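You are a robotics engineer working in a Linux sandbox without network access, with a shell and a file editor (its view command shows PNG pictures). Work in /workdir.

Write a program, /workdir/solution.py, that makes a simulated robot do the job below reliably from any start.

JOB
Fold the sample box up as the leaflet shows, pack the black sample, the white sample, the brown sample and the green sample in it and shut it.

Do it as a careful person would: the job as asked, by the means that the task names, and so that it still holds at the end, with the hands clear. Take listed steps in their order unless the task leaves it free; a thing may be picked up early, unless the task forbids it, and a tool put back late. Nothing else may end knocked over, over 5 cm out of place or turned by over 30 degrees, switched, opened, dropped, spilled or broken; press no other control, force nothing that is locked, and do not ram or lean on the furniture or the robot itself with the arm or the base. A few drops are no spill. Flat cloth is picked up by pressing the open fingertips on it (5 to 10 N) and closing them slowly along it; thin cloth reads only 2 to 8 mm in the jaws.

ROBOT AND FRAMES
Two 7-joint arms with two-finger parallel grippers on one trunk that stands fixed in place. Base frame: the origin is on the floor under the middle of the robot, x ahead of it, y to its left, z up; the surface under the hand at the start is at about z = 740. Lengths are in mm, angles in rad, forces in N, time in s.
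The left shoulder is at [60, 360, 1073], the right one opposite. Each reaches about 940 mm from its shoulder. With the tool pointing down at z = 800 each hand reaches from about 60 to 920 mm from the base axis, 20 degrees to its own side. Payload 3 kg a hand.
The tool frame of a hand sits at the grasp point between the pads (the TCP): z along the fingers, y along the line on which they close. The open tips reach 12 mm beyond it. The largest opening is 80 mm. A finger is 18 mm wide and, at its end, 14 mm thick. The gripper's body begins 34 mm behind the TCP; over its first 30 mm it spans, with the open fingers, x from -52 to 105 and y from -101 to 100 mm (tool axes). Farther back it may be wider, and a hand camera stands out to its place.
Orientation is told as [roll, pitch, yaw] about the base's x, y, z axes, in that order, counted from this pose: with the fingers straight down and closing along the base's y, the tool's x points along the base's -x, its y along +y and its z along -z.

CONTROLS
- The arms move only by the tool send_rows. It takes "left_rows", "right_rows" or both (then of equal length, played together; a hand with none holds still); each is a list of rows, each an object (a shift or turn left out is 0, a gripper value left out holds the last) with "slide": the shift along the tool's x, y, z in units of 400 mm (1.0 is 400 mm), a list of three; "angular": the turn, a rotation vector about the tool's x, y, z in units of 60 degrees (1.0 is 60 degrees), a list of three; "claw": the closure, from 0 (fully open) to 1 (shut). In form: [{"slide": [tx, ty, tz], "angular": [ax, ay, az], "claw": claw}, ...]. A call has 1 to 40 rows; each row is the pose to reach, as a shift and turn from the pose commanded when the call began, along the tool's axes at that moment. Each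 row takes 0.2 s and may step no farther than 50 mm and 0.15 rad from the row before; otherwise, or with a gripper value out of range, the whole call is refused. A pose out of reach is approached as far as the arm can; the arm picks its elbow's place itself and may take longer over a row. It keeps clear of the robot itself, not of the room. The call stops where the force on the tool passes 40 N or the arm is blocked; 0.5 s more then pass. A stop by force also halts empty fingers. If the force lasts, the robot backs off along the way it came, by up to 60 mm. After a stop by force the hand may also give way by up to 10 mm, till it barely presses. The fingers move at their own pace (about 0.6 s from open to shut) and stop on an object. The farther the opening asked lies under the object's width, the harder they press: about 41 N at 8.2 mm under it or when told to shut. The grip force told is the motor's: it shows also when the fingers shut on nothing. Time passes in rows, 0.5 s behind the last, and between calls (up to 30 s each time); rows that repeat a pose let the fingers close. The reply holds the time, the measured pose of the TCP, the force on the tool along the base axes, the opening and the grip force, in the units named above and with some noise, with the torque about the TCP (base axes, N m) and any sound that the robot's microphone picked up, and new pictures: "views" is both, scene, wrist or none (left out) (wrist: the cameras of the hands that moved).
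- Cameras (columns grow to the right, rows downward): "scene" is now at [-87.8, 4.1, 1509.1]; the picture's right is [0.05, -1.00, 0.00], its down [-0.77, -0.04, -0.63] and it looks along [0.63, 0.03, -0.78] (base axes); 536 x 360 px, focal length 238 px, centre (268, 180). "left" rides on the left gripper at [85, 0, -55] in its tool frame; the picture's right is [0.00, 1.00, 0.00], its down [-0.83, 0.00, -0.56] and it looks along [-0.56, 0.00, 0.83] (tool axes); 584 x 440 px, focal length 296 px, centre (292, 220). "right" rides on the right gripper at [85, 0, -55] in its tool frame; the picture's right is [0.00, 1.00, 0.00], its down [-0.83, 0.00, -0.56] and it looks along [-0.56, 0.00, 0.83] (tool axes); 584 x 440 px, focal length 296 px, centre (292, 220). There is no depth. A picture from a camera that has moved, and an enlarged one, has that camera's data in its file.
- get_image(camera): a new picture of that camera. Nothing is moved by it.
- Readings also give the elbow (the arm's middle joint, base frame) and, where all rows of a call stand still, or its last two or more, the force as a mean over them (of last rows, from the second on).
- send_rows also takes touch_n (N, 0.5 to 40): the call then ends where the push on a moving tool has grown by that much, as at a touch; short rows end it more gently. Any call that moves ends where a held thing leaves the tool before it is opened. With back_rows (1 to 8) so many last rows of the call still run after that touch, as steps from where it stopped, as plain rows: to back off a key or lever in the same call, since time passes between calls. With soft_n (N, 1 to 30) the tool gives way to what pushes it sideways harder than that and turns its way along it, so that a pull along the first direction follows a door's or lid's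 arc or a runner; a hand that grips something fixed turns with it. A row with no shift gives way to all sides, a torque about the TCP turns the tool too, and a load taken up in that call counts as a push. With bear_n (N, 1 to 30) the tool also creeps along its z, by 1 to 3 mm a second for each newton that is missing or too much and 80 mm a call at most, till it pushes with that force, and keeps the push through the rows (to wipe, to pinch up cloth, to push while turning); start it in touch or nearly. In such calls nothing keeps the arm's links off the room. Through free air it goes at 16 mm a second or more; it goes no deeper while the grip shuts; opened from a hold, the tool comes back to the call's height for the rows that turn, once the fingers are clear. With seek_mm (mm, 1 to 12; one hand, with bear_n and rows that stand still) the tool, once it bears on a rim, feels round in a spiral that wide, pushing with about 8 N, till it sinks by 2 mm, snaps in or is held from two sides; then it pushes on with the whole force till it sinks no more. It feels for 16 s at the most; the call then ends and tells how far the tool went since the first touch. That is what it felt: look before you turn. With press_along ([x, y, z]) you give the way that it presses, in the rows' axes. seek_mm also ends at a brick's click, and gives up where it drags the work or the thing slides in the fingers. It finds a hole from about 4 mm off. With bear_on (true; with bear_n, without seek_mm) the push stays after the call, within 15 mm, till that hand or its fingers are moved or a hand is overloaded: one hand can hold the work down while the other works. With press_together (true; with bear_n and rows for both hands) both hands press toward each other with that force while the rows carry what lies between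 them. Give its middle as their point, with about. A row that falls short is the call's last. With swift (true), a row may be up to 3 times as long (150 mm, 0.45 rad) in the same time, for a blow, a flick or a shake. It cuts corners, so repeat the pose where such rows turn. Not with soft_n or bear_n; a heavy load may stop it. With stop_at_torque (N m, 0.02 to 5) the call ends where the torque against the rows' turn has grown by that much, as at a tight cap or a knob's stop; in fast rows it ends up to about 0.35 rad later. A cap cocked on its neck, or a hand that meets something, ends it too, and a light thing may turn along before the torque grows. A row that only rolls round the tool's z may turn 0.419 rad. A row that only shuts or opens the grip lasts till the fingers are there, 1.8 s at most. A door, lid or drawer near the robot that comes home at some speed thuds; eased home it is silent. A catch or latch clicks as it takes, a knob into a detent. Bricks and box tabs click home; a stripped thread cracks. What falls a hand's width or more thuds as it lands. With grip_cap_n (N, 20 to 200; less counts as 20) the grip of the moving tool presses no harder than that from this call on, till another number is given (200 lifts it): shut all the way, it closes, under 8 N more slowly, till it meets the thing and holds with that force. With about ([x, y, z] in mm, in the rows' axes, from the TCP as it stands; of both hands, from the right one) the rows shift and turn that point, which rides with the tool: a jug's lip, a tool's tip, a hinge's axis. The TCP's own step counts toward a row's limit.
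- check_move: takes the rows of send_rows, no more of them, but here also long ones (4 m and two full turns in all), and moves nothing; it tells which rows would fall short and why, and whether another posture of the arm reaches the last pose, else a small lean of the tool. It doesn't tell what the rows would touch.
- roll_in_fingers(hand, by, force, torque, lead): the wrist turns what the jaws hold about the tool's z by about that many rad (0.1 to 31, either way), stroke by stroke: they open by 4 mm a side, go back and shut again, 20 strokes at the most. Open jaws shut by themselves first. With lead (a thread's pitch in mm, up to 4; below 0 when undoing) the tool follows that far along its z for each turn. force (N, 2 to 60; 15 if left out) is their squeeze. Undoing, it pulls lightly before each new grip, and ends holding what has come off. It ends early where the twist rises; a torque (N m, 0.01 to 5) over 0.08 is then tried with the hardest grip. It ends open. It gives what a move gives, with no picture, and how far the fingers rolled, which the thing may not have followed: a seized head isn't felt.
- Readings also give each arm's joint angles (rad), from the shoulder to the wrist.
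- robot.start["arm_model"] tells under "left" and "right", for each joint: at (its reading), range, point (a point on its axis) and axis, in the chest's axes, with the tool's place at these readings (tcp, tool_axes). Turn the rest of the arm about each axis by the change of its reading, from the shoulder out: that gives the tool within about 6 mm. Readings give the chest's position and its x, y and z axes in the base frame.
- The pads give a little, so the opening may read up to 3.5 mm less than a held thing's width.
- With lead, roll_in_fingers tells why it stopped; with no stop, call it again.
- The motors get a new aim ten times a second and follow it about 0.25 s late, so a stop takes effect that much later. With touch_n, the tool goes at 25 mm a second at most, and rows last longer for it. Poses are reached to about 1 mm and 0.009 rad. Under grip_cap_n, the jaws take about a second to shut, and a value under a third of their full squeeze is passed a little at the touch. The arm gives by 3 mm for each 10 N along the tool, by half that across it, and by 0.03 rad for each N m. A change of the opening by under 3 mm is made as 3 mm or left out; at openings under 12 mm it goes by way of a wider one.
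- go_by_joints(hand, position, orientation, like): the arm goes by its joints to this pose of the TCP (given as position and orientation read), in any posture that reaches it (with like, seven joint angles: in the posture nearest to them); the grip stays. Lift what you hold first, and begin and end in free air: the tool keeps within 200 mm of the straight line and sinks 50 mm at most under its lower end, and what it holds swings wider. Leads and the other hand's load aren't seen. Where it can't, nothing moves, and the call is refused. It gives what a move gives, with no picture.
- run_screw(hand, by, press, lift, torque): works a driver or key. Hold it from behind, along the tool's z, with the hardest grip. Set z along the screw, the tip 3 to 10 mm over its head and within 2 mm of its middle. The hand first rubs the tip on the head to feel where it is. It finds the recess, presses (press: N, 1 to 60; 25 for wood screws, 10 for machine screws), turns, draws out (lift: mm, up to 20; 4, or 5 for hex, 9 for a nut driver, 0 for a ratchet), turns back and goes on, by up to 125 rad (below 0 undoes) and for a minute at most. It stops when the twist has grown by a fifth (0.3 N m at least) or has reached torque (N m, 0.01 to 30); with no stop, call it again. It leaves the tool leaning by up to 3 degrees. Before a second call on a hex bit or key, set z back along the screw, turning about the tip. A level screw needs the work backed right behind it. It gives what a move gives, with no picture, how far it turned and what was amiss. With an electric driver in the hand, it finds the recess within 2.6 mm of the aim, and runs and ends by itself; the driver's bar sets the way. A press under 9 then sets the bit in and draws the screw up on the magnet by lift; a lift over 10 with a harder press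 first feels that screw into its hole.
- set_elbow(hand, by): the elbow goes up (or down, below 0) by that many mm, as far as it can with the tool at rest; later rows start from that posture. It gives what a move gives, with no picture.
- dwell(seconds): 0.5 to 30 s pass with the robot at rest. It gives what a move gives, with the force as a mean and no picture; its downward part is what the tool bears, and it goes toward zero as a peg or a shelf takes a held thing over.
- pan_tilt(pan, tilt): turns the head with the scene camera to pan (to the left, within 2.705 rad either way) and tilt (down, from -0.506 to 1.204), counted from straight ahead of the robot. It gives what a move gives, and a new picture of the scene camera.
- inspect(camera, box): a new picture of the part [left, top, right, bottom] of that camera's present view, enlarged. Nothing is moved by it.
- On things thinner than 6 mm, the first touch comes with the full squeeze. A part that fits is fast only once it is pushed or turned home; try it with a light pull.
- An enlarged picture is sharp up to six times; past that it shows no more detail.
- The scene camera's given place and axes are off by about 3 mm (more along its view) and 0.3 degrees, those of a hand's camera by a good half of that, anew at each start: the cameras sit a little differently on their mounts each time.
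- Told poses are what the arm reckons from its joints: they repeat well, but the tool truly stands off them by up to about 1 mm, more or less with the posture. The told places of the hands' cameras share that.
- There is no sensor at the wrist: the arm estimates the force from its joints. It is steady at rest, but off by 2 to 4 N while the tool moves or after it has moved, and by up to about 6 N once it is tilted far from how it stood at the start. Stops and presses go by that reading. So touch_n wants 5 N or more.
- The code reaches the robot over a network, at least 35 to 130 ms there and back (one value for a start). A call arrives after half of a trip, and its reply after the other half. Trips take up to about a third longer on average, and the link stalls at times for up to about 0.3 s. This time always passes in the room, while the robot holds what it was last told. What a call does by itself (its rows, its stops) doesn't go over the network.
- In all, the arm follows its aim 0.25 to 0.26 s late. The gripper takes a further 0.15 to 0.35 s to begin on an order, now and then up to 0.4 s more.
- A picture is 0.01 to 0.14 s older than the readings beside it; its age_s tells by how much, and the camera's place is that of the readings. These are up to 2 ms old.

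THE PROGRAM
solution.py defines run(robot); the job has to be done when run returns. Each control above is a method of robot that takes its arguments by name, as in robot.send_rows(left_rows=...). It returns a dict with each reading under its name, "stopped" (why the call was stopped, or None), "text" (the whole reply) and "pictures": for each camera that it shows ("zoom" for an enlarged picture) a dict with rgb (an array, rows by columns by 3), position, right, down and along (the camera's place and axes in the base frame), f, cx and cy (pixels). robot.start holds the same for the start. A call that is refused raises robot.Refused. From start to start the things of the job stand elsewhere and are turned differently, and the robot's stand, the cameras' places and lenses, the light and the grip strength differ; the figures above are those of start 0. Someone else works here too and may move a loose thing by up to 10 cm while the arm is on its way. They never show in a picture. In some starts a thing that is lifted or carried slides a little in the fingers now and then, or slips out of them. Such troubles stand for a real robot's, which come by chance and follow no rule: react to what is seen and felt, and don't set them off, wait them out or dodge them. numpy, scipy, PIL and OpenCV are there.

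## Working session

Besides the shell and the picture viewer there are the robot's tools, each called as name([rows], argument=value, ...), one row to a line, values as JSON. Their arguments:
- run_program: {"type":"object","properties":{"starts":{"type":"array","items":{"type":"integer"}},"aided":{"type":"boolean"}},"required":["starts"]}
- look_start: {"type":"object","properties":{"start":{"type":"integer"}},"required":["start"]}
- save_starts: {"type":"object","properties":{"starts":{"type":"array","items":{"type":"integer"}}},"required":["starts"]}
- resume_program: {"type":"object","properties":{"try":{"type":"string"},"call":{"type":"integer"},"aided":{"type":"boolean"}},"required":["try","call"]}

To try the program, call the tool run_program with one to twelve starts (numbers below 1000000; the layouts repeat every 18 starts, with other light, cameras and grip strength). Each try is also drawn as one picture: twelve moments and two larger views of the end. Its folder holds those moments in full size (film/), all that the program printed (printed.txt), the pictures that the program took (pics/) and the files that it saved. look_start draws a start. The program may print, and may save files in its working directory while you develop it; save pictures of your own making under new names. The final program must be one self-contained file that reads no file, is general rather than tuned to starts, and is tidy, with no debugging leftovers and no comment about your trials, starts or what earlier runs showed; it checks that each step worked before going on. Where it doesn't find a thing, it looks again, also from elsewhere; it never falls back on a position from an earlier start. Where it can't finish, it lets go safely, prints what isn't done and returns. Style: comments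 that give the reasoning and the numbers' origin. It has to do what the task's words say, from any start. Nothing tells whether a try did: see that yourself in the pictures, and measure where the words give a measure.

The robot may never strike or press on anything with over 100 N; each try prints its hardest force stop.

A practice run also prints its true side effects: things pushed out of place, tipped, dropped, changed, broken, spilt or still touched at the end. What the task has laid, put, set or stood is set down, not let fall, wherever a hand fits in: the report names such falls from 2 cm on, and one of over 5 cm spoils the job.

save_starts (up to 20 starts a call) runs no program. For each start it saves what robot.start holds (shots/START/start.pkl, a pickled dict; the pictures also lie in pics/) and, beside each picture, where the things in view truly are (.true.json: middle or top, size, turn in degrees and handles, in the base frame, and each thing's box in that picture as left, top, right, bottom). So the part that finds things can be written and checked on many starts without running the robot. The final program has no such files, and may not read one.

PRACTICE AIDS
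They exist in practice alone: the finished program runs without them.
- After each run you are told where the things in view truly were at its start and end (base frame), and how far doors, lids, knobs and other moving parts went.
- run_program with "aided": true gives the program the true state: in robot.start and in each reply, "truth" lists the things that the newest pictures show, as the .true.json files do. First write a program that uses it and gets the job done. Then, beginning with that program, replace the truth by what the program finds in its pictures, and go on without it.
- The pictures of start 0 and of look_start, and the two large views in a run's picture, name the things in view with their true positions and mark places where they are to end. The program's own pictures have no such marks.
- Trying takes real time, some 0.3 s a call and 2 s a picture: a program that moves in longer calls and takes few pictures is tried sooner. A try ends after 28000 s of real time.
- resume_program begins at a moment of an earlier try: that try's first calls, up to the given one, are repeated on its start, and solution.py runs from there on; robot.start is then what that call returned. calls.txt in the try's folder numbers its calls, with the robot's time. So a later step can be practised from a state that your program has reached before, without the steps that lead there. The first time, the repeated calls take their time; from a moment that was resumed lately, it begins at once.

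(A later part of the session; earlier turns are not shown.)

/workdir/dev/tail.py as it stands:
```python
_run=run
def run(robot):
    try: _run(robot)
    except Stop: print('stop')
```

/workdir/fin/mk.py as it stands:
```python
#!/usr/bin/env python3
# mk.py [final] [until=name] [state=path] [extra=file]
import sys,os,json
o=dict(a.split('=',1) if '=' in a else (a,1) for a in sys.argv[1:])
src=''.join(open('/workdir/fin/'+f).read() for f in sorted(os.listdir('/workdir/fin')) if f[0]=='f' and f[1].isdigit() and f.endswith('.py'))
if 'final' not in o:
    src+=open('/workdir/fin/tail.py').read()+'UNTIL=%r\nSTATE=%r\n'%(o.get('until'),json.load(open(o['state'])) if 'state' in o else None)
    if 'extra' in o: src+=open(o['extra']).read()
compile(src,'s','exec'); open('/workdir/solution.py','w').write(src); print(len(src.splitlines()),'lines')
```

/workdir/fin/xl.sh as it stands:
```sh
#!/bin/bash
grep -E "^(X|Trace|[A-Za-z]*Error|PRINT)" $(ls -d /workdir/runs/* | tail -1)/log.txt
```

resume_program(try="099_start62", call=316, aided=true)

```text
start 62: the program ran to its end; ended at 529 s after 20 calls; force stops 0; side effects: sample box front is still touched; sample box inner is still touched; picture: runs/100_start62/film.png
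truly, at the start (base frame, mm): sample box middle [525.0, 168.0, 741.0], turned -84.0 degrees; sample middle [606.0, -26.0, 762.0], turned 102.0 degrees; sample box inside top [527.0, 168.0, 743.0], turned -84.0 degrees; sample middle [529.0, -39.0, 762.0], turned 95.0 degrees; sample middle [452.0, -51.0, 762.0], turned 97.0 degrees; sample middle [374.0, -63.0, 762.0], turned 104.0 degrees; sample box left back ear middle [614.0, 301.0, 741.0], turned to 0.0 degrees (shut 90.0, open 0.0); sample box left lid wing middle [716.0, 302.0, 741.0], turned to 0.0 degrees (shut 90.0, open 0.0); sample box back wall middle [628.0, 179.0, 741.0], turned to -0.0 degrees (shut 90.0, open 0.0); sample box lid middle [725.0, 189.0, 741.0], turned to 0.0 degrees (shut 90.0, open 0.0); sample box left side middle [512.0, 290.0, 741.0], turned to 0.0 degrees (shut 90.0, open 0.0); sample box lid flap middle [818.0, 199.0, 741.0], turned to 0.0 degrees (shut 90.0, open 0.0); sample box right back ear middle [640.0, 57.0, 741.0], turned to 0.0 degrees (shut 90.0, open 0.0); sample box right lid wing middle [740.0, 77.0, 741.0], turned to 0.0 degrees (shut 90.0, open 0.0); sample box left front ear middle [407.0, 279.0, 741.0], turned to -0.0 degrees (shut 90.0, open 0.0); sample box front wall middle [422.0, 157.0, 741.0], turned to -0.0 degrees (shut 90.0, open 0.0)
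truly, at the end (base frame, mm): sample box middle [592.0, 218.0, 741.0], turned -114.0 degrees; sample middle [606.0, -26.0, 762.0], turned 102.0 degrees; sample box inside top [594.0, 217.0, 743.0], turned -114.0 degrees; sample middle [529.0, -39.0, 762.0], turned 95.0 degrees; sample middle [452.0, -51.0, 762.0], turned 97.0 degrees; sample middle [374.0, -63.0, 762.0], turned 104.0 degrees; sample box inner wall middle [523.0, 249.0, 767.0], turned to 118.7 degrees (shut 90.0, open 0.0); sample box front wall middle [518.0, 251.0, 763.0], turned to 90.6 degrees (shut 90.0, open 0.0); sample box wall top middle [521.0, 250.0, 786.0], turned to 60.8 degrees (shut 90.0, open 0.0); sample box right back ear middle [634.0, 114.0, 764.0], turned to 85.6 degrees (shut 90.0, open 0.0); sample box left front ear middle [551.0, 319.0, 764.0], turned to 90.0 degrees (shut 90.0, open 0.0); sample box right side middle [551.0, 124.0, 763.0], turned to 87.7 degrees (shut 90.0, open 0.0); sample box back wall middle [687.0, 176.0, 741.0], turned to -0.0 degrees (shut 90.0, open 0.0); sample box left side middle [634.0, 312.0, 763.0], turned to 87.7 degrees (shut 90.0, open 0.0); sample box left back ear middle [698.0, 257.0, 764.0], turned to 83.7 degrees (shut 90.0, open 0.0); sample box lid middle [776.0, 137.0, 741.0], turned to 0.0 degrees (shut 90.0, open 0.0)
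truly, parts that move: sample box left back ear turns from 90 (shut) to 0 (open) degrees: 0 at the start, 0 to 83.8 on the way, 83.7 at the end; sample box left lid wing turns from 90 (shut) to 0 (open) degrees: 0 at the start, 0 to 0.1 on the way, 0.1 at the end; sample box back wall turns from 90 (shut) to 0 (open) degrees: -0 at the start, -1.1 to 3 on the way, -0 at the end; sample box lid turns from 90 (shut) to 0 (open) degrees: 0 at the start, -0.5 to 0.2 on the way, 0 at the end; sample box left side turns from 90 (shut) to 0 (open) degrees: 0 at the start, 0 to 87.7 on the way, 87.7 at the end; sample box lid flap turns from 90 (shut) to 0 (open) degrees: 0 at the start, 0 to 0 on the way, 0 at the end; sample box right back ear turns from 90 (shut) to 0 (open) degrees: 0 at the start, 0 to 85.6 on the way, 85.6 at the end; sample box right lid wing turns from 90 (shut) to 0 (open) degrees: 0 at the start, 0 to 1.4 on the way, 1.4 at the end
```

```bash
cd /workdir/fin; ./xl.sh
```

```text
X start | fw 90 wt 61 iw 118 box(-1.7,-0.5,2.0) vz (-78.9,24.2) F (-1,-0) w9.0 g42 clicks 0
X open | fw 89 wt 56 iw 107 box(-1.0,-4.6,2.0) vz (-78.6,23.7) F (0,2) w20.2 g1 clicks 0
X up | fw 89 wt 56 iw 106 box(-0.2,-6.4,7.0) vz (-79.1,35.3) F (2,-2) w20.2 g2 clicks 0
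X grip | fw 90 wt 60 iw 119 box(0.0,-2.0,7.0) vz (-79.4,34.8) F (-1,-3) w9.0 g28 clicks 0
X 21 | fw 90 wt 60 iw 119 box(-0.4,-1.1,5.0) vz (-78.7,31.8) F (-1,-2) w9.0 g27 clicks 0
X 18 | fw 90 wt 61 iw 119 box(-0.8,-0.1,4.0) vz (-78.6,29.5) F (-1,-0) w9.0 g28 clicks 0
X 15 | fw 90 wt 61 iw 119 box(-0.8,-0.1,2.0) vz (-78.7,26.8) F (-0,1) w9.0 g27 clicks 0
X 12 | fw 90 wt 61 iw 119 box(-0.8,-0.1,2.0) vz (-78.7,25.6) F (-2,6) w9.0 g28 clicks 0
X 9 | fw 91 wt 61 iw 119 box(-0.8,-0.1,1.0) vz (-78.7,25.6) F (-4,14) w9.0 g28 clicks 0
X 6 | fw 91 wt 61 iw 119 box(-0.8,-0.1,1.0) vz (-78.6,25.6) F (-7,23) w9.0 g28 clicks 0
```

```bash
cd /workdir/fin; ./mk.py final && python3 lint.py; awk 'length>100' ../solution.py | head; ./mk.py && echo built
```

```text
1988 lines
unused run
undefined set()
2128 lines
built
```

run_program(starts=[66,67,68,69,70,71,72,73,74,75,76,77], aided=true)

```text
start 66: the program ran to its end; ended at 884 s after 503 calls; force stops 0; side effects: none; picture: runs/101_start66/film.png
truly, at the start (base frame, mm): sample box middle [401.0, -12.0, 741.0], turned -84.0 degrees; sample middle [394.0, -269.0, 762.0], turned -78.0 degrees; sample box inside top [403.0, -11.0, 743.0], turned -84.0 degrees; sample middle [471.0, -257.0, 762.0], turned -85.0 degrees; sample middle [548.0, -245.0, 762.0], turned -83.0 degrees; sample middle [625.0, -233.0, 762.0], turned -76.0 degrees; sample box back wall middle [504.0, -1.0, 741.0], turned to -0.0 degrees (shut 90.0, open 0.0); sample box left back ear middle [491.0, 121.0, 741.0], turned to 0.0 degrees (shut 90.0, open 0.0); sample box left side middle [389.0, 111.0, 741.0], turned to 0.0 degrees (shut 90.0, open 0.0); sample box lid middle [601.0, 8.0, 741.0], turned to 0.0 degrees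 (shut 90.0, open 0.0); sample box left lid wing middle [593.0, 121.0, 741.0], turned to 0.0 degrees (shut 90.0, open 0.0); sample board middle [510.0, -251.0, 746.0], turned -81.0 degrees; sample box right back ear middle [515.0, -124.0, 741.0], turned to 0.0 degrees (shut 90.0, open 0.0); sample box right side middle [413.0, -134.0, 741.0], turned to 0.0 degrees (shut 90.0, open 0.0); sample box right lid wing middle [615.0, -104.0, 741.0], turned to 0.0 degrees (shut 90.0, open 0.0); sample box front wall middle [298.0, -22.0, 741.0], turned to -0.0 degrees (shut 90.0, open 0.0)
truly, at the end (base frame, mm): sample box inside top [405.0, -42.0, 743.0], turned -85.0 degrees; sample board middle [510.0, -251.0, 746.0], turned -81.0 degrees; box leaflet middle [750.0, 383.0, 873.0], turned -95.0 degrees; drop cloth middle [779.0, -539.0, 765.0], its own corners [[858.0, -636.0, 747.0], [811.0, -542.0, 741.0], [860.0, -462.0, 780.0], [696.0, -536.0, 743.0]], 16% lying open; sample box right side middle [412.0, -144.0, 763.0], turned to 89.4 degrees (shut 90.0, open 0.0)
truly, parts that move: sample box back wall turns from 90 (shut) to 0 (open) degrees: -0 at the start, -0.9 to 90.6 on the way, 90.6 at the end; sample box left back ear turns from 90 (shut) to 0 (open) degrees: 0 at the start, -22.6 to 152.2 on the way, 90.1 at the end; sample box left side turns from 90 (shut) to 0 (open) degrees: 0 at the start, 0 to 144 on the way, 89.8 at the end; sample box lid turns from 90 (shut) to 0 (open) degrees: 0 at the start, 0 to 92.1 on the way, 92.1 at the end; sample box left lid wing turns from 90 (shut) to 0 (open) degrees: 0 at the start, -0.1 to 99.5 on the way, 87.5 at the end; sample box right back ear turns from 90 (shut) to 0 (open) degrees: 0 at the start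, -21.8 to 150.3 on the way, 90.1 at the end; sample box right side turns from 90 (shut) to 0 (open) degrees: 0 at the start, 0 to 143.8 on the way, 89.4 at the end; sample box right lid wing turns from 90 (shut) to 0 (open) degrees: 0 at the start, 0 to 102.6 on the way, 86.6 at the end
Trouble with the right side: a hand cannot reach its place

start 67: the program ran to its end; ended at 852 s after 514 calls; force stops 0; side effects: none; picture: runs/101_start67/film.png
truly, at the start (base frame, mm): sample box middle [498.0, 56.0, 741.0], turned -88.0 degrees; sample middle [594.0, -215.0, 762.0], turned 83.0 degrees; sample box inside top [500.0, 56.0, 743.0], turned -88.0 degrees; sample middle [517.0, -201.0, 762.0], turned 76.0 degrees; sample middle [441.0, -187.0, 762.0], turned 78.0 degrees; sample middle [364.0, -173.0, 762.0], turned 85.0 degrees; sample board middle [479.0, -194.0, 746.0], turned 80.0 degrees; sample box front wall middle [395.0, 52.0, 741.0], turned to -0.0 degrees (shut 90.0, open 0.0); sample box wall top middle [370.0, 50.0, 741.0], turned to -0.0 degrees (shut 90.0, open 0.0); sample box inner wall middle [346.0, 49.0, 741.0], turned to 0.0 degrees (shut 90.0, open 0.0); sample box left front ear middle [387.0, 174.0, 741.0], turned to -0.0 degrees (shut 90.0, open 0.0); sample box right front ear middle [398.0, -71.0, 741.0], turned to -0.0 degrees (shut 90.0, open 0.0); sample box left side middle [493.0, 179.0, 741.0], turned to 0.0 degrees (shut 90.0, open 0.0); sample box right back ear middle [606.0, -62.0, 741.0], turned to 0.0 degrees (shut 90.0, open 0.0); sample box right side middle [503.0, -67.0, 741.0], turned to 0.0 degrees (shut 90.0, open 0.0); sample box back wall middle [601.0, 61.0, 741.0], turned to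 -0.0 degrees (shut 90.0, open 0.0)
truly, at the end (base frame, mm): sample box inside top [453.0, 1.0, 743.0], turned -98.0 degrees; box leaflet middle [757.0, 466.0, 873.0], turned -100.0 degrees; sample board middle [479.0, -194.0, 746.0], turned 80.0 degrees
truly, parts that move: sample box front wall turns from 90 (shut) to 0 (open) degrees: -0 at the start, -0 to 90.6 on the way, 89.4 at the end; sample box wall top turns from 90 (shut) to 0 (open) degrees: -0 at the start, -0 to 98.1 on the way, 80.4 at the end; sample box inner wall turns from 90 (shut) to 0 (open) degrees: 0 at the start, 0 to 109.6 on the way, 98.5 at the end; sample box left front ear turns from 90 (shut) to 0 (open) degrees: -0 at the start, -25.9 to 143.1 on the way, 89.6 at the end; sample box right front ear turns from 90 (shut) to 0 (open) degrees: -0 at the start, -17.5 to 156.5 on the way, 89.5 at the end; sample box left side turns from 90 (shut) to 0 (open) degrees: 0 at the start, 0 to 145.2 on the way, 90 at the end; sample box right back ear turns from 90 (shut) to 0 (open) degrees: 0 at the start, -17.5 to 152.1 on the way, 90.1 at the end; sample box right side turns from 90 (shut) to 0 (open) degrees: 0 at the start, 0 to 142.2 on the way, 88.7 at the end
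Trouble with the front wall: the tabs did not click

start 68: the program ran to its end; ended at 753 s after 428 calls; force stops 0; side effects: none; picture: runs/101_start68/film.png
truly, at the start (base frame, mm): sample box middle [504.0, 33.0, 741.0], turned -96.0 degrees; sample middle [448.0, -221.0, 762.0], turned -91.0 degrees; sample box inside top [505.0, 33.0, 743.0], turned -96.0 degrees; sample middle [526.0, -227.0, 762.0], turned -98.0 degrees; sample middle [604.0, -233.0, 762.0], turned -96.0 degrees; sample middle [681.0, -239.0, 762.0], turned -89.0 degrees; sample box front wall middle [401.0, 44.0, 741.0], turned to -0.0 degrees (shut 90.0, open 0.0); sample box wall top middle [376.0, 46.0, 741.0], turned to -0.0 degrees (shut 90.0, open 0.0); sample box left side middle [516.0, 156.0, 741.0], turned to 0.0 degrees (shut 90.0, open 0.0); sample board middle [565.0, -230.0, 746.0], turned -94.0 degrees; sample box back wall middle [606.0, 23.0, 741.0], turned to -0.0 degrees (shut 90.0, open 0.0); sample box inner wall middle [352.0, 49.0, 741.0], turned to -0.0 degrees (shut 90.0, open 0.0); sample box right side middle [491.0, -89.0, 741.0], turned to 0.0 degrees (shut 90.0, open 0.0); sample box left front ear middle [411.0, 166.0, 741.0], turned to 0.0 degrees (shut 90.0, open 0.0); sample box right front ear middle [386.0, -78.0, 741.0], turned to 0.0 degrees (shut 90.0, open 0.0); sample box left back ear middle [618.0, 145.0, 741.0], turned to 0.0 degrees (shut 90.0, open 0.0)
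truly, at the end (base frame, mm): sample box inside top [447.0, 90.0, 743.0], turned -88.0 degrees; sample box left side middle [442.0, 192.0, 763.0], turned to 89.6 degrees (shut 90.0, open 0.0); sample box left lid wing middle [445.0, 188.0, 764.0], turned to 87.4 degrees (shut 90.0, open 0.0); sample board middle [565.0, -230.0, 746.0], turned -94.0 degrees; sample box left front ear middle [365.0, 162.0, 763.0], turned to 89.5 degrees (shut 90.0, open 0.0); sample box left back ear middle [521.0, 170.0, 763.0], turned to 90.1 degrees (shut 90.0, open 0.0)
truly, parts that move: sample box front wall turns from 90 (shut) to 0 (open) degrees: -0 at the start, -0 to 90.8 on the way, 89.4 at the end; sample box wall top turns from 90 (shut) to 0 (open) degrees: -0 at the start, -0 to 98.6 on the way, 81.1 at the end; sample box left side turns from 90 (shut) to 0 (open) degrees: 0 at the start, 0 to 144.8 on the way, 89.6 at the end; sample box back wall turns from 90 (shut) to 0 (open) degrees: -0 at the start, -1 to 90.6 on the way, 90.6 at the end; sample box inner wall turns from 90 (shut) to 0 (open) degrees: -0 at the start, -0 to 108.3 on the way, 97.8 at the end; sample box right side turns from 90 (shut) to 0 (open) degrees: 0 at the start, 0 to 142.3 on the way, 88.7 at the end; sample box left front ear turns from 90 (shut) to 0 (open) degrees: 0 at the start, -24.5 to 150.6 on the way, 89.5 at the end; sample box right front ear turns from 90 (shut) to 0 (open) degrees: 0 at the start, -17.8 to 150.2 on the way, 89.5 at the end

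start 69: the program ran to its end; ended at 784 s after 440 calls; force stops 0; side effects: none; picture: runs/101_start69/film.png
truly, at the start (base frame, mm): sample box middle [459.0, 91.0, 741.0], turned -112.0 degrees; sample middle [587.0, -217.0, 762.0], turned 87.0 degrees; sample box inside top [460.0, 90.0, 743.0], turned -112.0 degrees; sample middle [510.0, -209.0, 762.0], turned 80.0 degrees; sample middle [432.0, -200.0, 762.0], turned 82.0 degrees; sample middle [354.0, -192.0, 762.0], turned 89.0 degrees; sample box left back ear middle [599.0, 168.0, 741.0], turned to 0.0 degrees (shut 90.0, open 0.0); sample box back wall middle [555.0, 53.0, 741.0], turned to -0.0 degrees (shut 90.0, open 0.0); sample box left side middle [504.0, 205.0, 741.0], turned to 0.0 degrees (shut 90.0, open 0.0); sample box left lid wing middle [690.0, 121.0, 741.0], turned to 0.0 degrees (shut 90.0, open 0.0); sample box lid middle [646.0, 17.0, 741.0], turned to 0.0 degrees (shut 90.0, open 0.0); sample box left front ear middle [406.0, 244.0, 741.0], turned to -0.0 degrees (shut 90.0, open 0.0); sample board middle [471.0, -205.0, 746.0], turned 84.0 degrees; sample box front wall middle [363.0, 129.0, 741.0], turned to -0.0 degrees (shut 90.0, open 0.0); sample box right back ear middle [509.0, -61.0, 741.0], turned to 0.0 degrees (shut 90.0, open 0.0); sample box lid flap middle [733.0, -17.0, 741.0], turned to 0.0 degrees (shut 90.0, open 0.0)
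truly, at the end (base frame, mm): sample box inside top [454.0, 19.0, 743.0], turned -80.0 degrees; box leaflet middle [752.0, 468.0, 873.0], turned -74.0 degrees; sample board middle [471.0, -205.0, 746.0], turned 84.0 degrees
truly, parts that move: sample box left back ear turns from 90 (shut) to 0 (open) degrees: 0 at the start, -22.8 to 151.4 on the way, 90 at the end; sample box back wall turns from 90 (shut) to 0 (open) degrees: -0 at the start, -0.9 to 90.6 on the way, 90.6 at the end; sample box left side turns from 90 (shut) to 0 (open) degrees: 0 at the start, 0 to 144.1 on the way, 89.3 at the end; sample box left lid wing turns from 90 (shut) to 0 (open) degrees: 0 at the start, 0 to 94.3 on the way, 87.4 at the end; sample box lid turns from 90 (shut) to 0 (open) degrees: 0 at the start, 0 to 91.8 on the way, 91.8 at the end; sample box left front ear turns from 90 (shut) to 0 (open) degrees: -0 at the start, -22.8 to 150.4 on the way, 89.5 at the end; sample box front wall turns from 90 (shut) to 0 (open) degrees: -0 at the start, -0 to 90.7 on the way, 89.4 at the end; sample box right back ear turns from 90 (shut) to 0 (open) degrees: 0 at the start, -17.3 to 146.8 on the way, 90.1 at the end

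start 70: the program ran to its end; ended at 786 s after 468 calls; force stops 0; side effects: none; picture: runs/101_start70/film.png
truly, at the start (base frame, mm): sample box middle [426.0, 20.0, 741.0], turned -92.0 degrees; sample middle [435.0, -222.0, 762.0], turned -98.0 degrees; sample box inside top [428.0, 20.0, 743.0], turned -92.0 degrees; sample middle [512.0, -236.0, 762.0], turned -105.0 degrees; sample middle [589.0, -250.0, 762.0], turned -103.0 degrees; sample middle [665.0, -265.0, 762.0], turned -96.0 degrees; sample box back wall middle [529.0, 17.0, 741.0], turned to -0.0 degrees (shut 90.0, open 0.0); sample box left back ear middle [532.0, 140.0, 741.0], turned to 0.0 degrees (shut 90.0, open 0.0); sample box left side middle [430.0, 143.0, 741.0], turned to 0.0 degrees (shut 90.0, open 0.0); sample box lid middle [627.0, 14.0, 741.0], turned to 0.0 degrees (shut 90.0, open 0.0); sample box front wall middle [323.0, 24.0, 741.0], turned to -0.0 degrees (shut 90.0, open 0.0); sample box right back ear middle [525.0, -106.0, 741.0], turned to 0.0 degrees (shut 90.0, open 0.0); sample box left lid wing middle [634.0, 127.0, 741.0], turned to 0.0 degrees (shut 90.0, open 0.0); sample box right side middle [422.0, -103.0, 741.0], turned to 0.0 degrees (shut 90.0, open 0.0); sample box left front ear middle [325.0, 147.0, 741.0], turned to -0.0 degrees (shut 90.0, open 0.0); sample box wall top middle [298.0, 24.0, 741.0], turned to -0.0 degrees (shut 90.0, open 0.0)
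truly, at the end (base frame, mm): sample box inside top [404.0, 1.0, 743.0], turned -89.0 degrees; box leaflet middle [741.0, 409.0, 873.0], turned -82.0 degrees; sample board middle [550.0, -243.0, 746.0], turned -101.0 degrees; drop cloth middle [779.0, -539.0, 765.0], its own corners [[858.0, -636.0, 747.0], [811.0, -542.0, 741.0], [860.0, -462.0, 780.0], [696.0, -536.0, 743.0]], 16% lying open
truly, parts that move: sample box back wall turns from 90 (shut) to 0 (open) degrees: -0 at the start, -1.1 to 90.6 on the way, 90.6 at the end; sample box left back ear turns from 90 (shut) to 0 (open) degrees: 0 at the start, -20.8 to 148.2 on the way, 90 at the end; sample box left side turns from 90 (shut) to 0 (open) degrees: 0 at the start, 0 to 143.4 on the way, 90 at the end; sample box lid turns from 90 (shut) to 0 (open) degrees: 0 at the start, 0 to 91.8 on the way, 91.8 at the end; sample box front wall turns from 90 (shut) to 0 (open) degrees: -0 at the start, -0 to 90.8 on the way, 89.4 at the end; sample box right back ear turns from 90 (shut) to 0 (open) degrees: 0 at the start, -15 to 151.6 on the way, 90 at the end; sample box left lid wing turns from 90 (shut) to 0 (open) degrees: 0 at the start, -0.1 to 101.9 on the way, 87.5 at the end; sample box right side turns from 90 (shut) to 0 (open) degrees: 0 at the start, 0 to 141.5 on the way, 88.6 at the end
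Trouble with the left ears: the left hand met something on its way

start 71: the program ran to its end; ended at 837 s after 458 calls; force stops 0; side effects: none; picture: runs/101_start71/film.png
truly, at the start (base frame, mm): sample box middle [443.0, 110.0, 741.0], turned -98.0 degrees; sample middle [751.0, -164.0, 762.0], turned 78.0 degrees; sample box inside top [445.0, 109.0, 743.0], turned -98.0 degrees; sample middle [676.0, -145.0, 762.0], turned 71.0 degrees; sample middle [600.0, -125.0, 762.0], turned 73.0 degrees; sample middle [525.0, -105.0, 762.0], turned 80.0 degrees; sample box left side middle [461.0, 231.0, 741.0], turned to 0.0 degrees (shut 90.0, open 0.0); sample box back wall middle [545.0, 94.0, 741.0], turned to -0.0 degrees (shut 90.0, open 0.0); sample box left back ear middle [563.0, 216.0, 741.0], turned to 0.0 degrees (shut 90.0, open 0.0); sample box front wall middle [341.0, 125.0, 741.0], turned to -0.0 degrees (shut 90.0, open 0.0); sample box left front ear middle [357.0, 247.0, 741.0], turned to 0.0 degrees (shut 90.0, open 0.0); sample box lid middle [642.0, 80.0, 741.0], turned to 0.0 degrees (shut 90.0, open 0.0); sample box left lid wing middle [662.0, 192.0, 741.0], turned to 0.0 degrees (shut 90.0, open 0.0); sample box wall top middle [317.0, 128.0, 741.0], turned to -0.0 degrees (shut 90.0, open 0.0); sample box right side middle [425.0, -12.0, 741.0], turned to 0.0 degrees (shut 90.0, open 0.0); sample box right back ear middle [527.0, -27.0, 741.0], turned to 0.0 degrees (shut 90.0, open 0.0)
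truly, at the end (base frame, mm): sample box inside top [506.0, 67.0, 743.0], turned -104.0 degrees; box leaflet middle [723.0, 500.0, 873.0], turned -87.0 degrees; sample box left side middle [528.0, 166.0, 763.0], turned to 89.8 degrees (shut 90.0, open 0.0)
truly, parts that move: sample box left side turns from 90 (shut) to 0 (open) degrees: 0 at the start, 0 to 144.8 on the way, 89.8 at the end; sample box back wall turns from 90 (shut) to 0 (open) degrees: -0 at the start, -1 to 90.6 on the way, 90.6 at the end; sample box left back ear turns from 90 (shut) to 0 (open) degrees: 0 at the start, -24.7 to 147.4 on the way, 90 at the end; sample box front wall turns from 90 (shut) to 0 (open) degrees: -0 at the start, -0 to 90.9 on the way, 89.4 at the end; sample box left front ear turns from 90 (shut) to 0 (open) degrees: 0 at the start, -24.8 to 150 on the way, 89.5 at the end; sample box lid turns from 90 (shut) to 0 (open) degrees: 0 at the start, 0 to 92.1 on the way, 92.1 at the end; sample box left lid wing turns from 90 (shut) to 0 (open) degrees: 0 at the start, -0.1 to 97.2 on the way, 87.5 at the end; sample box wall top turns from 90 (shut) to 0 (open) degrees: -0 at the start, -0 to 98.4 on the way, 80 at the end

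start 72: the program ran to its end; ended at 881 s after 509 calls; force stops 0; side effects: none; picture: runs/101_start72/film.png
truly, at the start (base frame, mm): sample box middle [507.0, 114.0, 741.0], turned 32.0 degrees; sample middle [674.0, -132.0, 762.0], turned 96.0 degrees; sample box inside top [506.0, 116.0, 743.0], turned 32.0 degrees; sample middle [596.0, -136.0, 762.0], turned 89.0 degrees; sample middle [518.0, -140.0, 762.0], turned 91.0 degrees; sample middle [440.0, -144.0, 762.0], turned 98.0 degrees; sample box right back ear middle [557.0, 266.0, 741.0], turned to 0.0 degrees (shut 90.0, open 0.0); sample box back wall middle [452.0, 202.0, 741.0], turned to -0.0 degrees (shut 90.0, open 0.0); sample box right side middle [611.0, 179.0, 741.0], turned to 0.0 degrees (shut 90.0, open 0.0); sample box right lid wing middle [495.0, 348.0, 741.0], turned to 0.0 degrees (shut 90.0, open 0.0); sample box lid middle [400.0, 285.0, 741.0], turned to -0.0 degrees (shut 90.0, open 0.0); sample board middle [557.0, -138.0, 746.0], turned 93.0 degrees; sample box left back ear middle [348.0, 137.0, 741.0], turned to 0.0 degrees (shut 90.0, open 0.0); sample box right front ear middle [667.0, 90.0, 741.0], turned to -0.0 degrees (shut 90.0, open 0.0); sample box front wall middle [561.0, 27.0, 741.0], turned to -0.0 degrees (shut 90.0, open 0.0); sample box lid flap middle [351.0, 365.0, 741.0], turned to 0.0 degrees (shut 90.0, open 0.0)
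truly, at the end (base frame, mm): sample box inside top [447.0, 37.0, 743.0], turned -90.0 degrees
truly, parts that move: sample box right back ear turns from 90 (shut) to 0 (open) degrees: 0 at the start, -20.5 to 150.6 on the way, 90 at the end; sample box back wall turns from 90 (shut) to 0 (open) degrees: -0 at the start, -1 to 90.6 on the way, 90.6 at the end; sample box right side turns from 90 (shut) to 0 (open) degrees: 0 at the start, 0 to 143.3 on the way, 88.6 at the end; sample box right lid wing turns from 90 (shut) to 0 (open) degrees: 0 at the start, 0 to 99.4 on the way, 86.5 at the end; sample box lid turns from 90 (shut) to 0 (open) degrees: -0 at the start, -0 to 92 on the way, 92 at the end; sample box left back ear turns from 90 (shut) to 0 (open) degrees: 0 at the start, -18.9 to 147.1 on the way, 90 at the end; sample box right front ear turns from 90 (shut) to 0 (open) degrees: -0 at the start, -20.5 to 148.7 on the way, 89.5 at the end; sample box front wall turns from 90 (shut) to 0 (open) degrees: -0 at the start, -0 to 90.9 on the way, 89.4 at the end
Trouble with the front wall: a hand cannot reach its place

start 73: the program ran to its end; ended at 831 s after 460 calls; force stops 1, the hardest at 73 N; side effects: none; picture: runs/101_start73/film.png
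truly, at the start (base frame, mm): sample box middle [475.0, 21.0, 741.0], turned -78.0 degrees; sample middle [615.0, -318.0, 762.0], turned 73.0 degrees; sample box inside top [477.0, 21.0, 743.0], turned -78.0 degrees; sample middle [541.0, -292.0, 762.0], turned 66.0 degrees; sample middle [468.0, -265.0, 762.0], turned 68.0 degrees; sample middle [395.0, -239.0, 762.0], turned 75.0 degrees; sample box back wall middle [576.0, 43.0, 741.0], turned to -0.0 degrees (shut 90.0, open 0.0); sample box right back ear middle [601.0, -78.0, 741.0], turned to 0.0 degrees (shut 90.0, open 0.0); sample box right side middle [501.0, -99.0, 741.0], turned to 0.0 degrees (shut 90.0, open 0.0); sample board middle [505.0, -279.0, 746.0], turned 70.0 degrees; sample box left back ear middle [550.0, 163.0, 741.0], turned to 0.0 degrees (shut 90.0, open 0.0); sample box left side middle [449.0, 142.0, 741.0], turned to 0.0 degrees (shut 90.0, open 0.0); sample box lid middle [672.0, 63.0, 741.0], turned to 0.0 degrees (shut 90.0, open 0.0); sample box front wall middle [374.0, 0.0, 741.0], turned to -0.0 degrees (shut 90.0, open 0.0); sample box wall top middle [350.0, -6.0, 741.0], turned to -0.0 degrees (shut 90.0, open 0.0); sample box right lid wing middle [698.0, -47.0, 741.0], turned to 0.0 degrees (shut 90.0, open 0.0)
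truly, at the end (base frame, mm): sample box inside top [407.0, -30.0, 743.0], turned -82.0 degrees; sample board middle [505.0, -279.0, 746.0], turned 70.0 degrees; box leaflet middle [765.0, 418.0, 873.0], turned -90.0 degrees
truly, parts that move: sample box back wall turns from 90 (shut) to 0 (open) degrees: -0 at the start, -1 to 90.6 on the way, 90.6 at the end; sample box right back ear turns from 90 (shut) to 0 (open) degrees: 0 at the start, -12.8 to 153.2 on the way, 89.8 at the end; sample box right side turns from 90 (shut) to 0 (open) degrees: 0 at the start, 0 to 140.5 on the way, 88.6 at the end; sample box left back ear turns from 90 (shut) to 0 (open) degrees: 0 at the start, -21.6 to 155.6 on the way, 91.4 at the end; sample box left side turns from 90 (shut) to 0 (open) degrees: 0 at the start, 0 to 143.7 on the way, 90 at the end; sample box lid turns from 90 (shut) to 0 (open) degrees: 0 at the start, 0 to 92.1 on the way, 92.1 at the end; sample box front wall turns from 90 (shut) to 0 (open) degrees: -0 at the start, -0 to 90.6 on the way, 89.4 at the end; sample box wall top turns from 90 (shut) to 0 (open) degrees: -0 at the start, -0 to 97.9 on the way, 80.2 at the end
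Trouble with the right side: stopped in row 7 (left hand): the force on the tool passed its limit at 73 N (the readings are from after the stop); the commanded pose is now the measured one

start 74: the program ran to its end; ended at 808 s after 461 calls; force stops 0; side effects: none; picture: runs/101_start74/film.png
truly, at the start (base frame, mm): sample box middle [479.0, 182.0, 741.0], turned -101.0 degrees; sample middle [340.0, -150.0, 762.0], turned -81.0 degrees; sample box inside top [481.0, 181.0, 743.0], turned -101.0 degrees; sample middle [417.0, -143.0, 762.0], turned -88.0 degrees; sample middle [495.0, -135.0, 762.0], turned -86.0 degrees; sample middle [573.0, -128.0, 762.0], turned -79.0 degrees; sample box back wall middle [581.0, 161.0, 741.0], turned to -0.0 degrees (shut 90.0, open 0.0); sample box left back ear middle [604.0, 282.0, 741.0], turned to 0.0 degrees (shut 90.0, open 0.0); sample box left side middle [503.0, 302.0, 741.0], turned to 0.0 degrees (shut 90.0, open 0.0); sample box lid middle [677.0, 142.0, 741.0], turned to 0.0 degrees (shut 90.0, open 0.0); drop cloth middle [779.0, -389.0, 765.0], its own corners [[858.0, -486.0, 747.0], [811.0, -392.0, 741.0], [860.0, -312.0, 780.0], [696.0, -386.0, 743.0]], 16% lying open; sample board middle [456.0, -139.0, 746.0], turned -84.0 degrees; sample box right back ear middle [556.0, 41.0, 741.0], turned to 0.0 degrees (shut 90.0, open 0.0); sample box right side middle [455.0, 61.0, 741.0], turned to 0.0 degrees (shut 90.0, open 0.0); sample box left lid wing middle [702.0, 253.0, 741.0], turned to 0.0 degrees (shut 90.0, open 0.0); sample box front wall middle [378.0, 202.0, 741.0], turned to -0.0 degrees (shut 90.0, open 0.0)
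truly, at the end (base frame, mm): sample box inside top [444.0, 38.0, 743.0], turned -82.0 degrees; box leaflet middle [755.0, 552.0, 873.0], turned -109.0 degrees; drop cloth middle [779.0, -389.0, 765.0], its own corners [[858.0, -486.0, 747.0], [811.0, -392.0, 741.0], [860.0, -312.0, 780.0], [696.0, -386.0, 743.0]], 16% lying open
truly, parts that move: sample box back wall turns from 90 (shut) to 0 (open) degrees: -0 at the start, -0.9 to 90.6 on the way, 90.6 at the end; sample box left back ear turns from 90 (shut) to 0 (open) degrees: 0 at the start, -23.2 to 153.6 on the way, 90.2 at the end; sample box left side turns from 90 (shut) to 0 (open) degrees: 0 at the start, 0 to 144.3 on the way, 90 at the end; sample box lid turns from 90 (shut) to 0 (open) degrees: 0 at the start, 0 to 92 on the way, 92 at the end; sample box right back ear turns from 90 (shut) to 0 (open) degrees: 0 at the start, -19.5 to 153.6 on the way, 90.1 at the end; sample box right side turns from 90 (shut) to 0 (open) degrees: 0 at the start, 0 to 142.9 on the way, 89.9 at the end; sample box left lid wing turns from 90 (shut) to 0 (open) degrees: 0 at the start, -0.1 to 99.6 on the way, 87.5 at the end; sample box front wall turns from 90 (shut) to 0 (open) degrees: -0 at the start, -0 to 91 on the way, 89.5 at the end
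Trouble with the black sample: stopped in row 3 (right hand): the held thing left the tool; the commanded pose is now the measured one
Trouble with the brown sample: stopped in row 3 (right hand): the held thing left the tool; the commanded pose is now the measured one

start 75: the program ran to its end; ended at 707 s after 422 calls; force stops 0; side effects: sample was let fall 4 cm into its place; picture: runs/101_start75/film.png
truly, at the start (base frame, mm): sample box middle [504.0, 85.0, 741.0], turned -96.0 degrees; sample middle [681.0, -192.0, 762.0], turned 82.0 degrees; sample box inside top [505.0, 85.0, 743.0], turned -96.0 degrees; sample middle [605.0, -178.0, 762.0], turned 75.0 degrees; sample middle [528.0, -163.0, 762.0], turned 77.0 degrees; sample middle [452.0, -148.0, 762.0], turned 84.0 degrees; sample board middle [567.0, -170.0, 746.0], turned 79.0 degrees; sample box left back ear middle [618.0, 197.0, 741.0], turned to 0.0 degrees (shut 90.0, open 0.0); sample box left side middle [516.0, 208.0, 741.0], turned to 0.0 degrees (shut 90.0, open 0.0); sample box left lid wing middle [718.0, 178.0, 741.0], turned to 0.0 degrees (shut 90.0, open 0.0); sample box back wall middle [606.0, 75.0, 741.0], turned to -0.0 degrees (shut 90.0, open 0.0); sample box left front ear middle [411.0, 218.0, 741.0], turned to -0.0 degrees (shut 90.0, open 0.0); sample box right back ear middle [594.0, -47.0, 741.0], turned to 0.0 degrees (shut 90.0, open 0.0); sample box right side middle [492.0, -38.0, 741.0], turned to 0.0 degrees (shut 90.0, open 0.0); sample box lid middle [704.0, 65.0, 741.0], turned to 0.0 degrees (shut 90.0, open 0.0); box leaflet middle [728.0, 483.0, 873.0], turned -81.0 degrees
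truly, at the end (base frame, mm): sample box middle [458.0, 19.0, 742.0], turned -78.0 degrees; sample middle [657.0, -183.0, 762.0], turned 80.0 degrees; sample box inside top [460.0, 20.0, 743.0], turned -78.0 degrees; sample middle [605.0, -178.0, 762.0], turned 76.0 degrees; sample middle [528.0, -164.0, 762.0], turned 78.0 degrees; sample middle [452.0, -150.0, 762.0], turned 85.0 degrees; box leaflet middle [728.0, 483.0, 873.0], turned -81.0 degrees
truly, parts that move: sample box left back ear turns from 90 (shut) to 0 (open) degrees: 0 at the start, -21.3 to 144.5 on the way, 84.1 at the end; sample box left side turns from 90 (shut) to 0 (open) degrees: 0 at the start, 0 to 143.6 on the way, 88.7 at the end; sample box left lid wing turns from 90 (shut) to 0 (open) degrees: 0 at the start, -0.1 to 100.1 on the way, 56.7 at the end; sample box back wall turns from 90 (shut) to 0 (open) degrees: -0 at the start, -1 to 0.2 on the way, -0 at the end; sample box left front ear turns from 90 (shut) to 0 (open) degrees: -0 at the start, -21.3 to 148.9 on the way, 89.5 at the end; sample box right back ear turns from 90 (shut) to 0 (open) degrees: 0 at the start, -20.2 to 153.4 on the way, 89.8 at the end; sample box right side turns from 90 (shut) to 0 (open) degrees: 0 at the start, 0 to 143.2 on the way, 88.7 at the end; sample box lid turns from 90 (shut) to 0 (open) degrees: 0 at the start, 0 to 0.1 on the way, 0 at the end
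Trouble with the front wall: a hand cannot reach its place
Trouble with the black sample: stopped in row 4 (right hand): the held thing left the tool; the commanded pose is now the measured one
Trouble with the black sample: the fingers met something beside it
Trouble with the black sample: the fingers met something beside it
Trouble with the black sample: the fingers met something beside it
Trouble with the black sample: the fingers met something beside it

start 76: the program ran to its end; ended at 851 s after 494 calls; force stops 1, the hardest at 40 N; side effects: none; picture: runs/101_start76/film.png
truly, at the start (base frame, mm): sample box middle [528.0, 37.0, 741.0], turned -85.0 degrees; sample middle [778.0, -335.0, 762.0], turned 60.0 degrees; sample box inside top [530.0, 37.0, 743.0], turned -85.0 degrees; sample middle [712.0, -292.0, 762.0], turned 53.0 degrees; sample middle [647.0, -250.0, 762.0], turned 55.0 degrees; sample middle [581.0, -207.0, 762.0], turned 62.0 degrees; sample box front wall middle [425.0, 27.0, 741.0], turned to -0.0 degrees (shut 90.0, open 0.0); sample box wall top middle [401.0, 24.0, 741.0], turned to -0.0 degrees (shut 90.0, open 0.0); sample box inner wall middle [376.0, 22.0, 741.0], turned to 0.0 degrees (shut 90.0, open 0.0); sample box left side middle [516.0, 159.0, 741.0], turned to 0.0 degrees (shut 90.0, open 0.0); sample box left front ear middle [412.0, 149.0, 741.0], turned to -0.0 degrees (shut 90.0, open 0.0); sample box right side middle [540.0, -86.0, 741.0], turned to 0.0 degrees (shut 90.0, open 0.0); sample box back wall middle [631.0, 46.0, 741.0], turned to -0.0 degrees (shut 90.0, open 0.0); sample box right front ear middle [435.0, -96.0, 741.0], turned to -0.0 degrees (shut 90.0, open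 0.0); sample box left back ear middle [619.0, 169.0, 741.0], turned to 0.0 degrees (shut 90.0, open 0.0); sample box right back ear middle [642.0, -76.0, 741.0], turned to 0.0 degrees (shut 90.0, open 0.0)
truly, at the end (base frame, mm): sample box inside top [437.0, -47.0, 743.0], turned -76.0 degrees; box leaflet middle [726.0, 421.0, 873.0], turned -86.0 degrees; sample board middle [679.0, -271.0, 746.0], turned 57.0 degrees
truly, parts that move: sample box front wall turns from 90 (shut) to 0 (open) degrees: -0 at the start, -0 to 90.8 on the way, 89.4 at the end; sample box wall top turns from 90 (shut) to 0 (open) degrees: -0 at the start, -0 to 98.4 on the way, 80.7 at the end; sample box inner wall turns from 90 (shut) to 0 (open) degrees: 0 at the start, 0 to 108.7 on the way, 98.3 at the end; sample box left side turns from 90 (shut) to 0 (open) degrees: 0 at the start, 0 to 143.3 on the way, 89.9 at the end; sample box left front ear turns from 90 (shut) to 0 (open) degrees: -0 at the start, -20.7 to 151.3 on the way, 89.5 at the end; sample box right side turns from 90 (shut) to 0 (open) degrees: 0 at the start, 0 to 144.1 on the way, 88.7 at the end; sample box back wall turns from 90 (shut) to 0 (open) degrees: -0 at the start, -1 to 90.6 on the way, 90.6 at the end; sample box right front ear turns from 90 (shut) to 0 (open) degrees: -0 at the start, -22.9 to 148 on the way, 89.5 at the end
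Trouble with the left wing: stopped in row 3 (right hand): the force on the tool passed its limit at 40 N (the readings are from after the stop); the commanded pose is now the measured one

start 77: the program ran to its end; ended at 838 s after 478 calls; force stops 0; side effects: none; picture: runs/101_start77/film.png
truly, at the start (base frame, mm): sample box middle [479.0, 236.0, 741.0], turned -106.0 degrees; sample middle [294.0, -76.0, 762.0], turned -68.0 degrees; sample box inside top [481.0, 235.0, 743.0], turned -106.0 degrees; sample middle [368.0, -51.0, 762.0], turned -75.0 degrees; sample middle [442.0, -25.0, 762.0], turned -73.0 degrees; sample middle [516.0, 0.0, 762.0], turned -66.0 degrees; sample box front wall middle [380.0, 264.0, 741.0], turned to -0.0 degrees (shut 90.0, open 0.0); sample box left side middle [513.0, 354.0, 741.0], turned to 0.0 degrees (shut 90.0, open 0.0); sample box left front ear middle [412.0, 383.0, 741.0], turned to -0.0 degrees (shut 90.0, open 0.0); sample box wall top middle [356.0, 271.0, 741.0], turned to -0.0 degrees (shut 90.0, open 0.0); sample box inner wall middle [333.0, 278.0, 741.0], turned to 0.0 degrees (shut 90.0, open 0.0); sample box left back ear middle [612.0, 326.0, 741.0], turned to 0.0 degrees (shut 90.0, open 0.0); sample box back wall middle [579.0, 208.0, 741.0], turned to -0.0 degrees (shut 90.0, open 0.0); sample box right lid wing middle [644.0, 71.0, 741.0], turned to 0.0 degrees (shut 90.0, open 0.0); sample box right side middle [445.0, 117.0, 741.0], turned to 0.0 degrees (shut 90.0, open 0.0); sample box right front ear middle [344.0, 147.0, 741.0], turned to -0.0 degrees (shut 90.0, open 0.0)
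truly, at the end (base frame, mm): sample box inside top [496.0, 141.0, 743.0], turned -99.0 degrees; box leaflet middle [716.0, 613.0, 873.0], turned -104.0 degrees; sample box left side middle [510.0, 242.0, 763.0], turned to 90.0 degrees (shut 90.0, open 0.0); sample box left lid wing middle [512.0, 238.0, 764.0], turned to 87.5 degrees (shut 90.0, open 0.0); sample box wall top middle [417.0, 154.0, 785.0], turned to 80.5 degrees (shut 90.0, open 0.0); sample box left back ear middle [584.0, 206.0, 763.0], turned to 90.0 degrees (shut 90.0, open 0.0); sample box front wall middle [414.0, 154.0, 763.0], turned to 89.4 degrees (shut 90.0, open 0.0); sample box inner wall middle [421.0, 153.0, 765.0], turned to 98.4 degrees (shut 90.0, open 0.0); sample box lid flap middle [428.0, 152.0, 760.0], turned to 102.0 degrees (shut 90.0, open 0.0)
truly, parts that move: sample box front wall turns from 90 (shut) to 0 (open) degrees: -0 at the start, -0 to 90.7 on the way, 89.4 at the end; sample box left side turns from 90 (shut) to 0 (open) degrees: 0 at the start, 0 to 143.7 on the way, 90 at the end; sample box left front ear turns from 90 (shut) to 0 (open) degrees: -0 at the start, -21.7 to 149.5 on the way, 89.6 at the end; sample box wall top turns from 90 (shut) to 0 (open) degrees: -0 at the start, -0 to 98.5 on the way, 80.5 at the end; sample box inner wall turns from 90 (shut) to 0 (open) degrees: 0 at the start, 0 to 109.7 on the way, 98.4 at the end; sample box left back ear turns from 90 (shut) to 0 (open) degrees: 0 at the start, -21.7 to 147.5 on the way, 90 at the end; sample box back wall turns from 90 (shut) to 0 (open) degrees: -0 at the start, -1 to 90.6 on the way, 90.6 at the end; sample box right lid wing turns from 90 (shut) to 0 (open) degrees: 0 at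 the start, 0 to 101 on the way, 86.6 at the end
```

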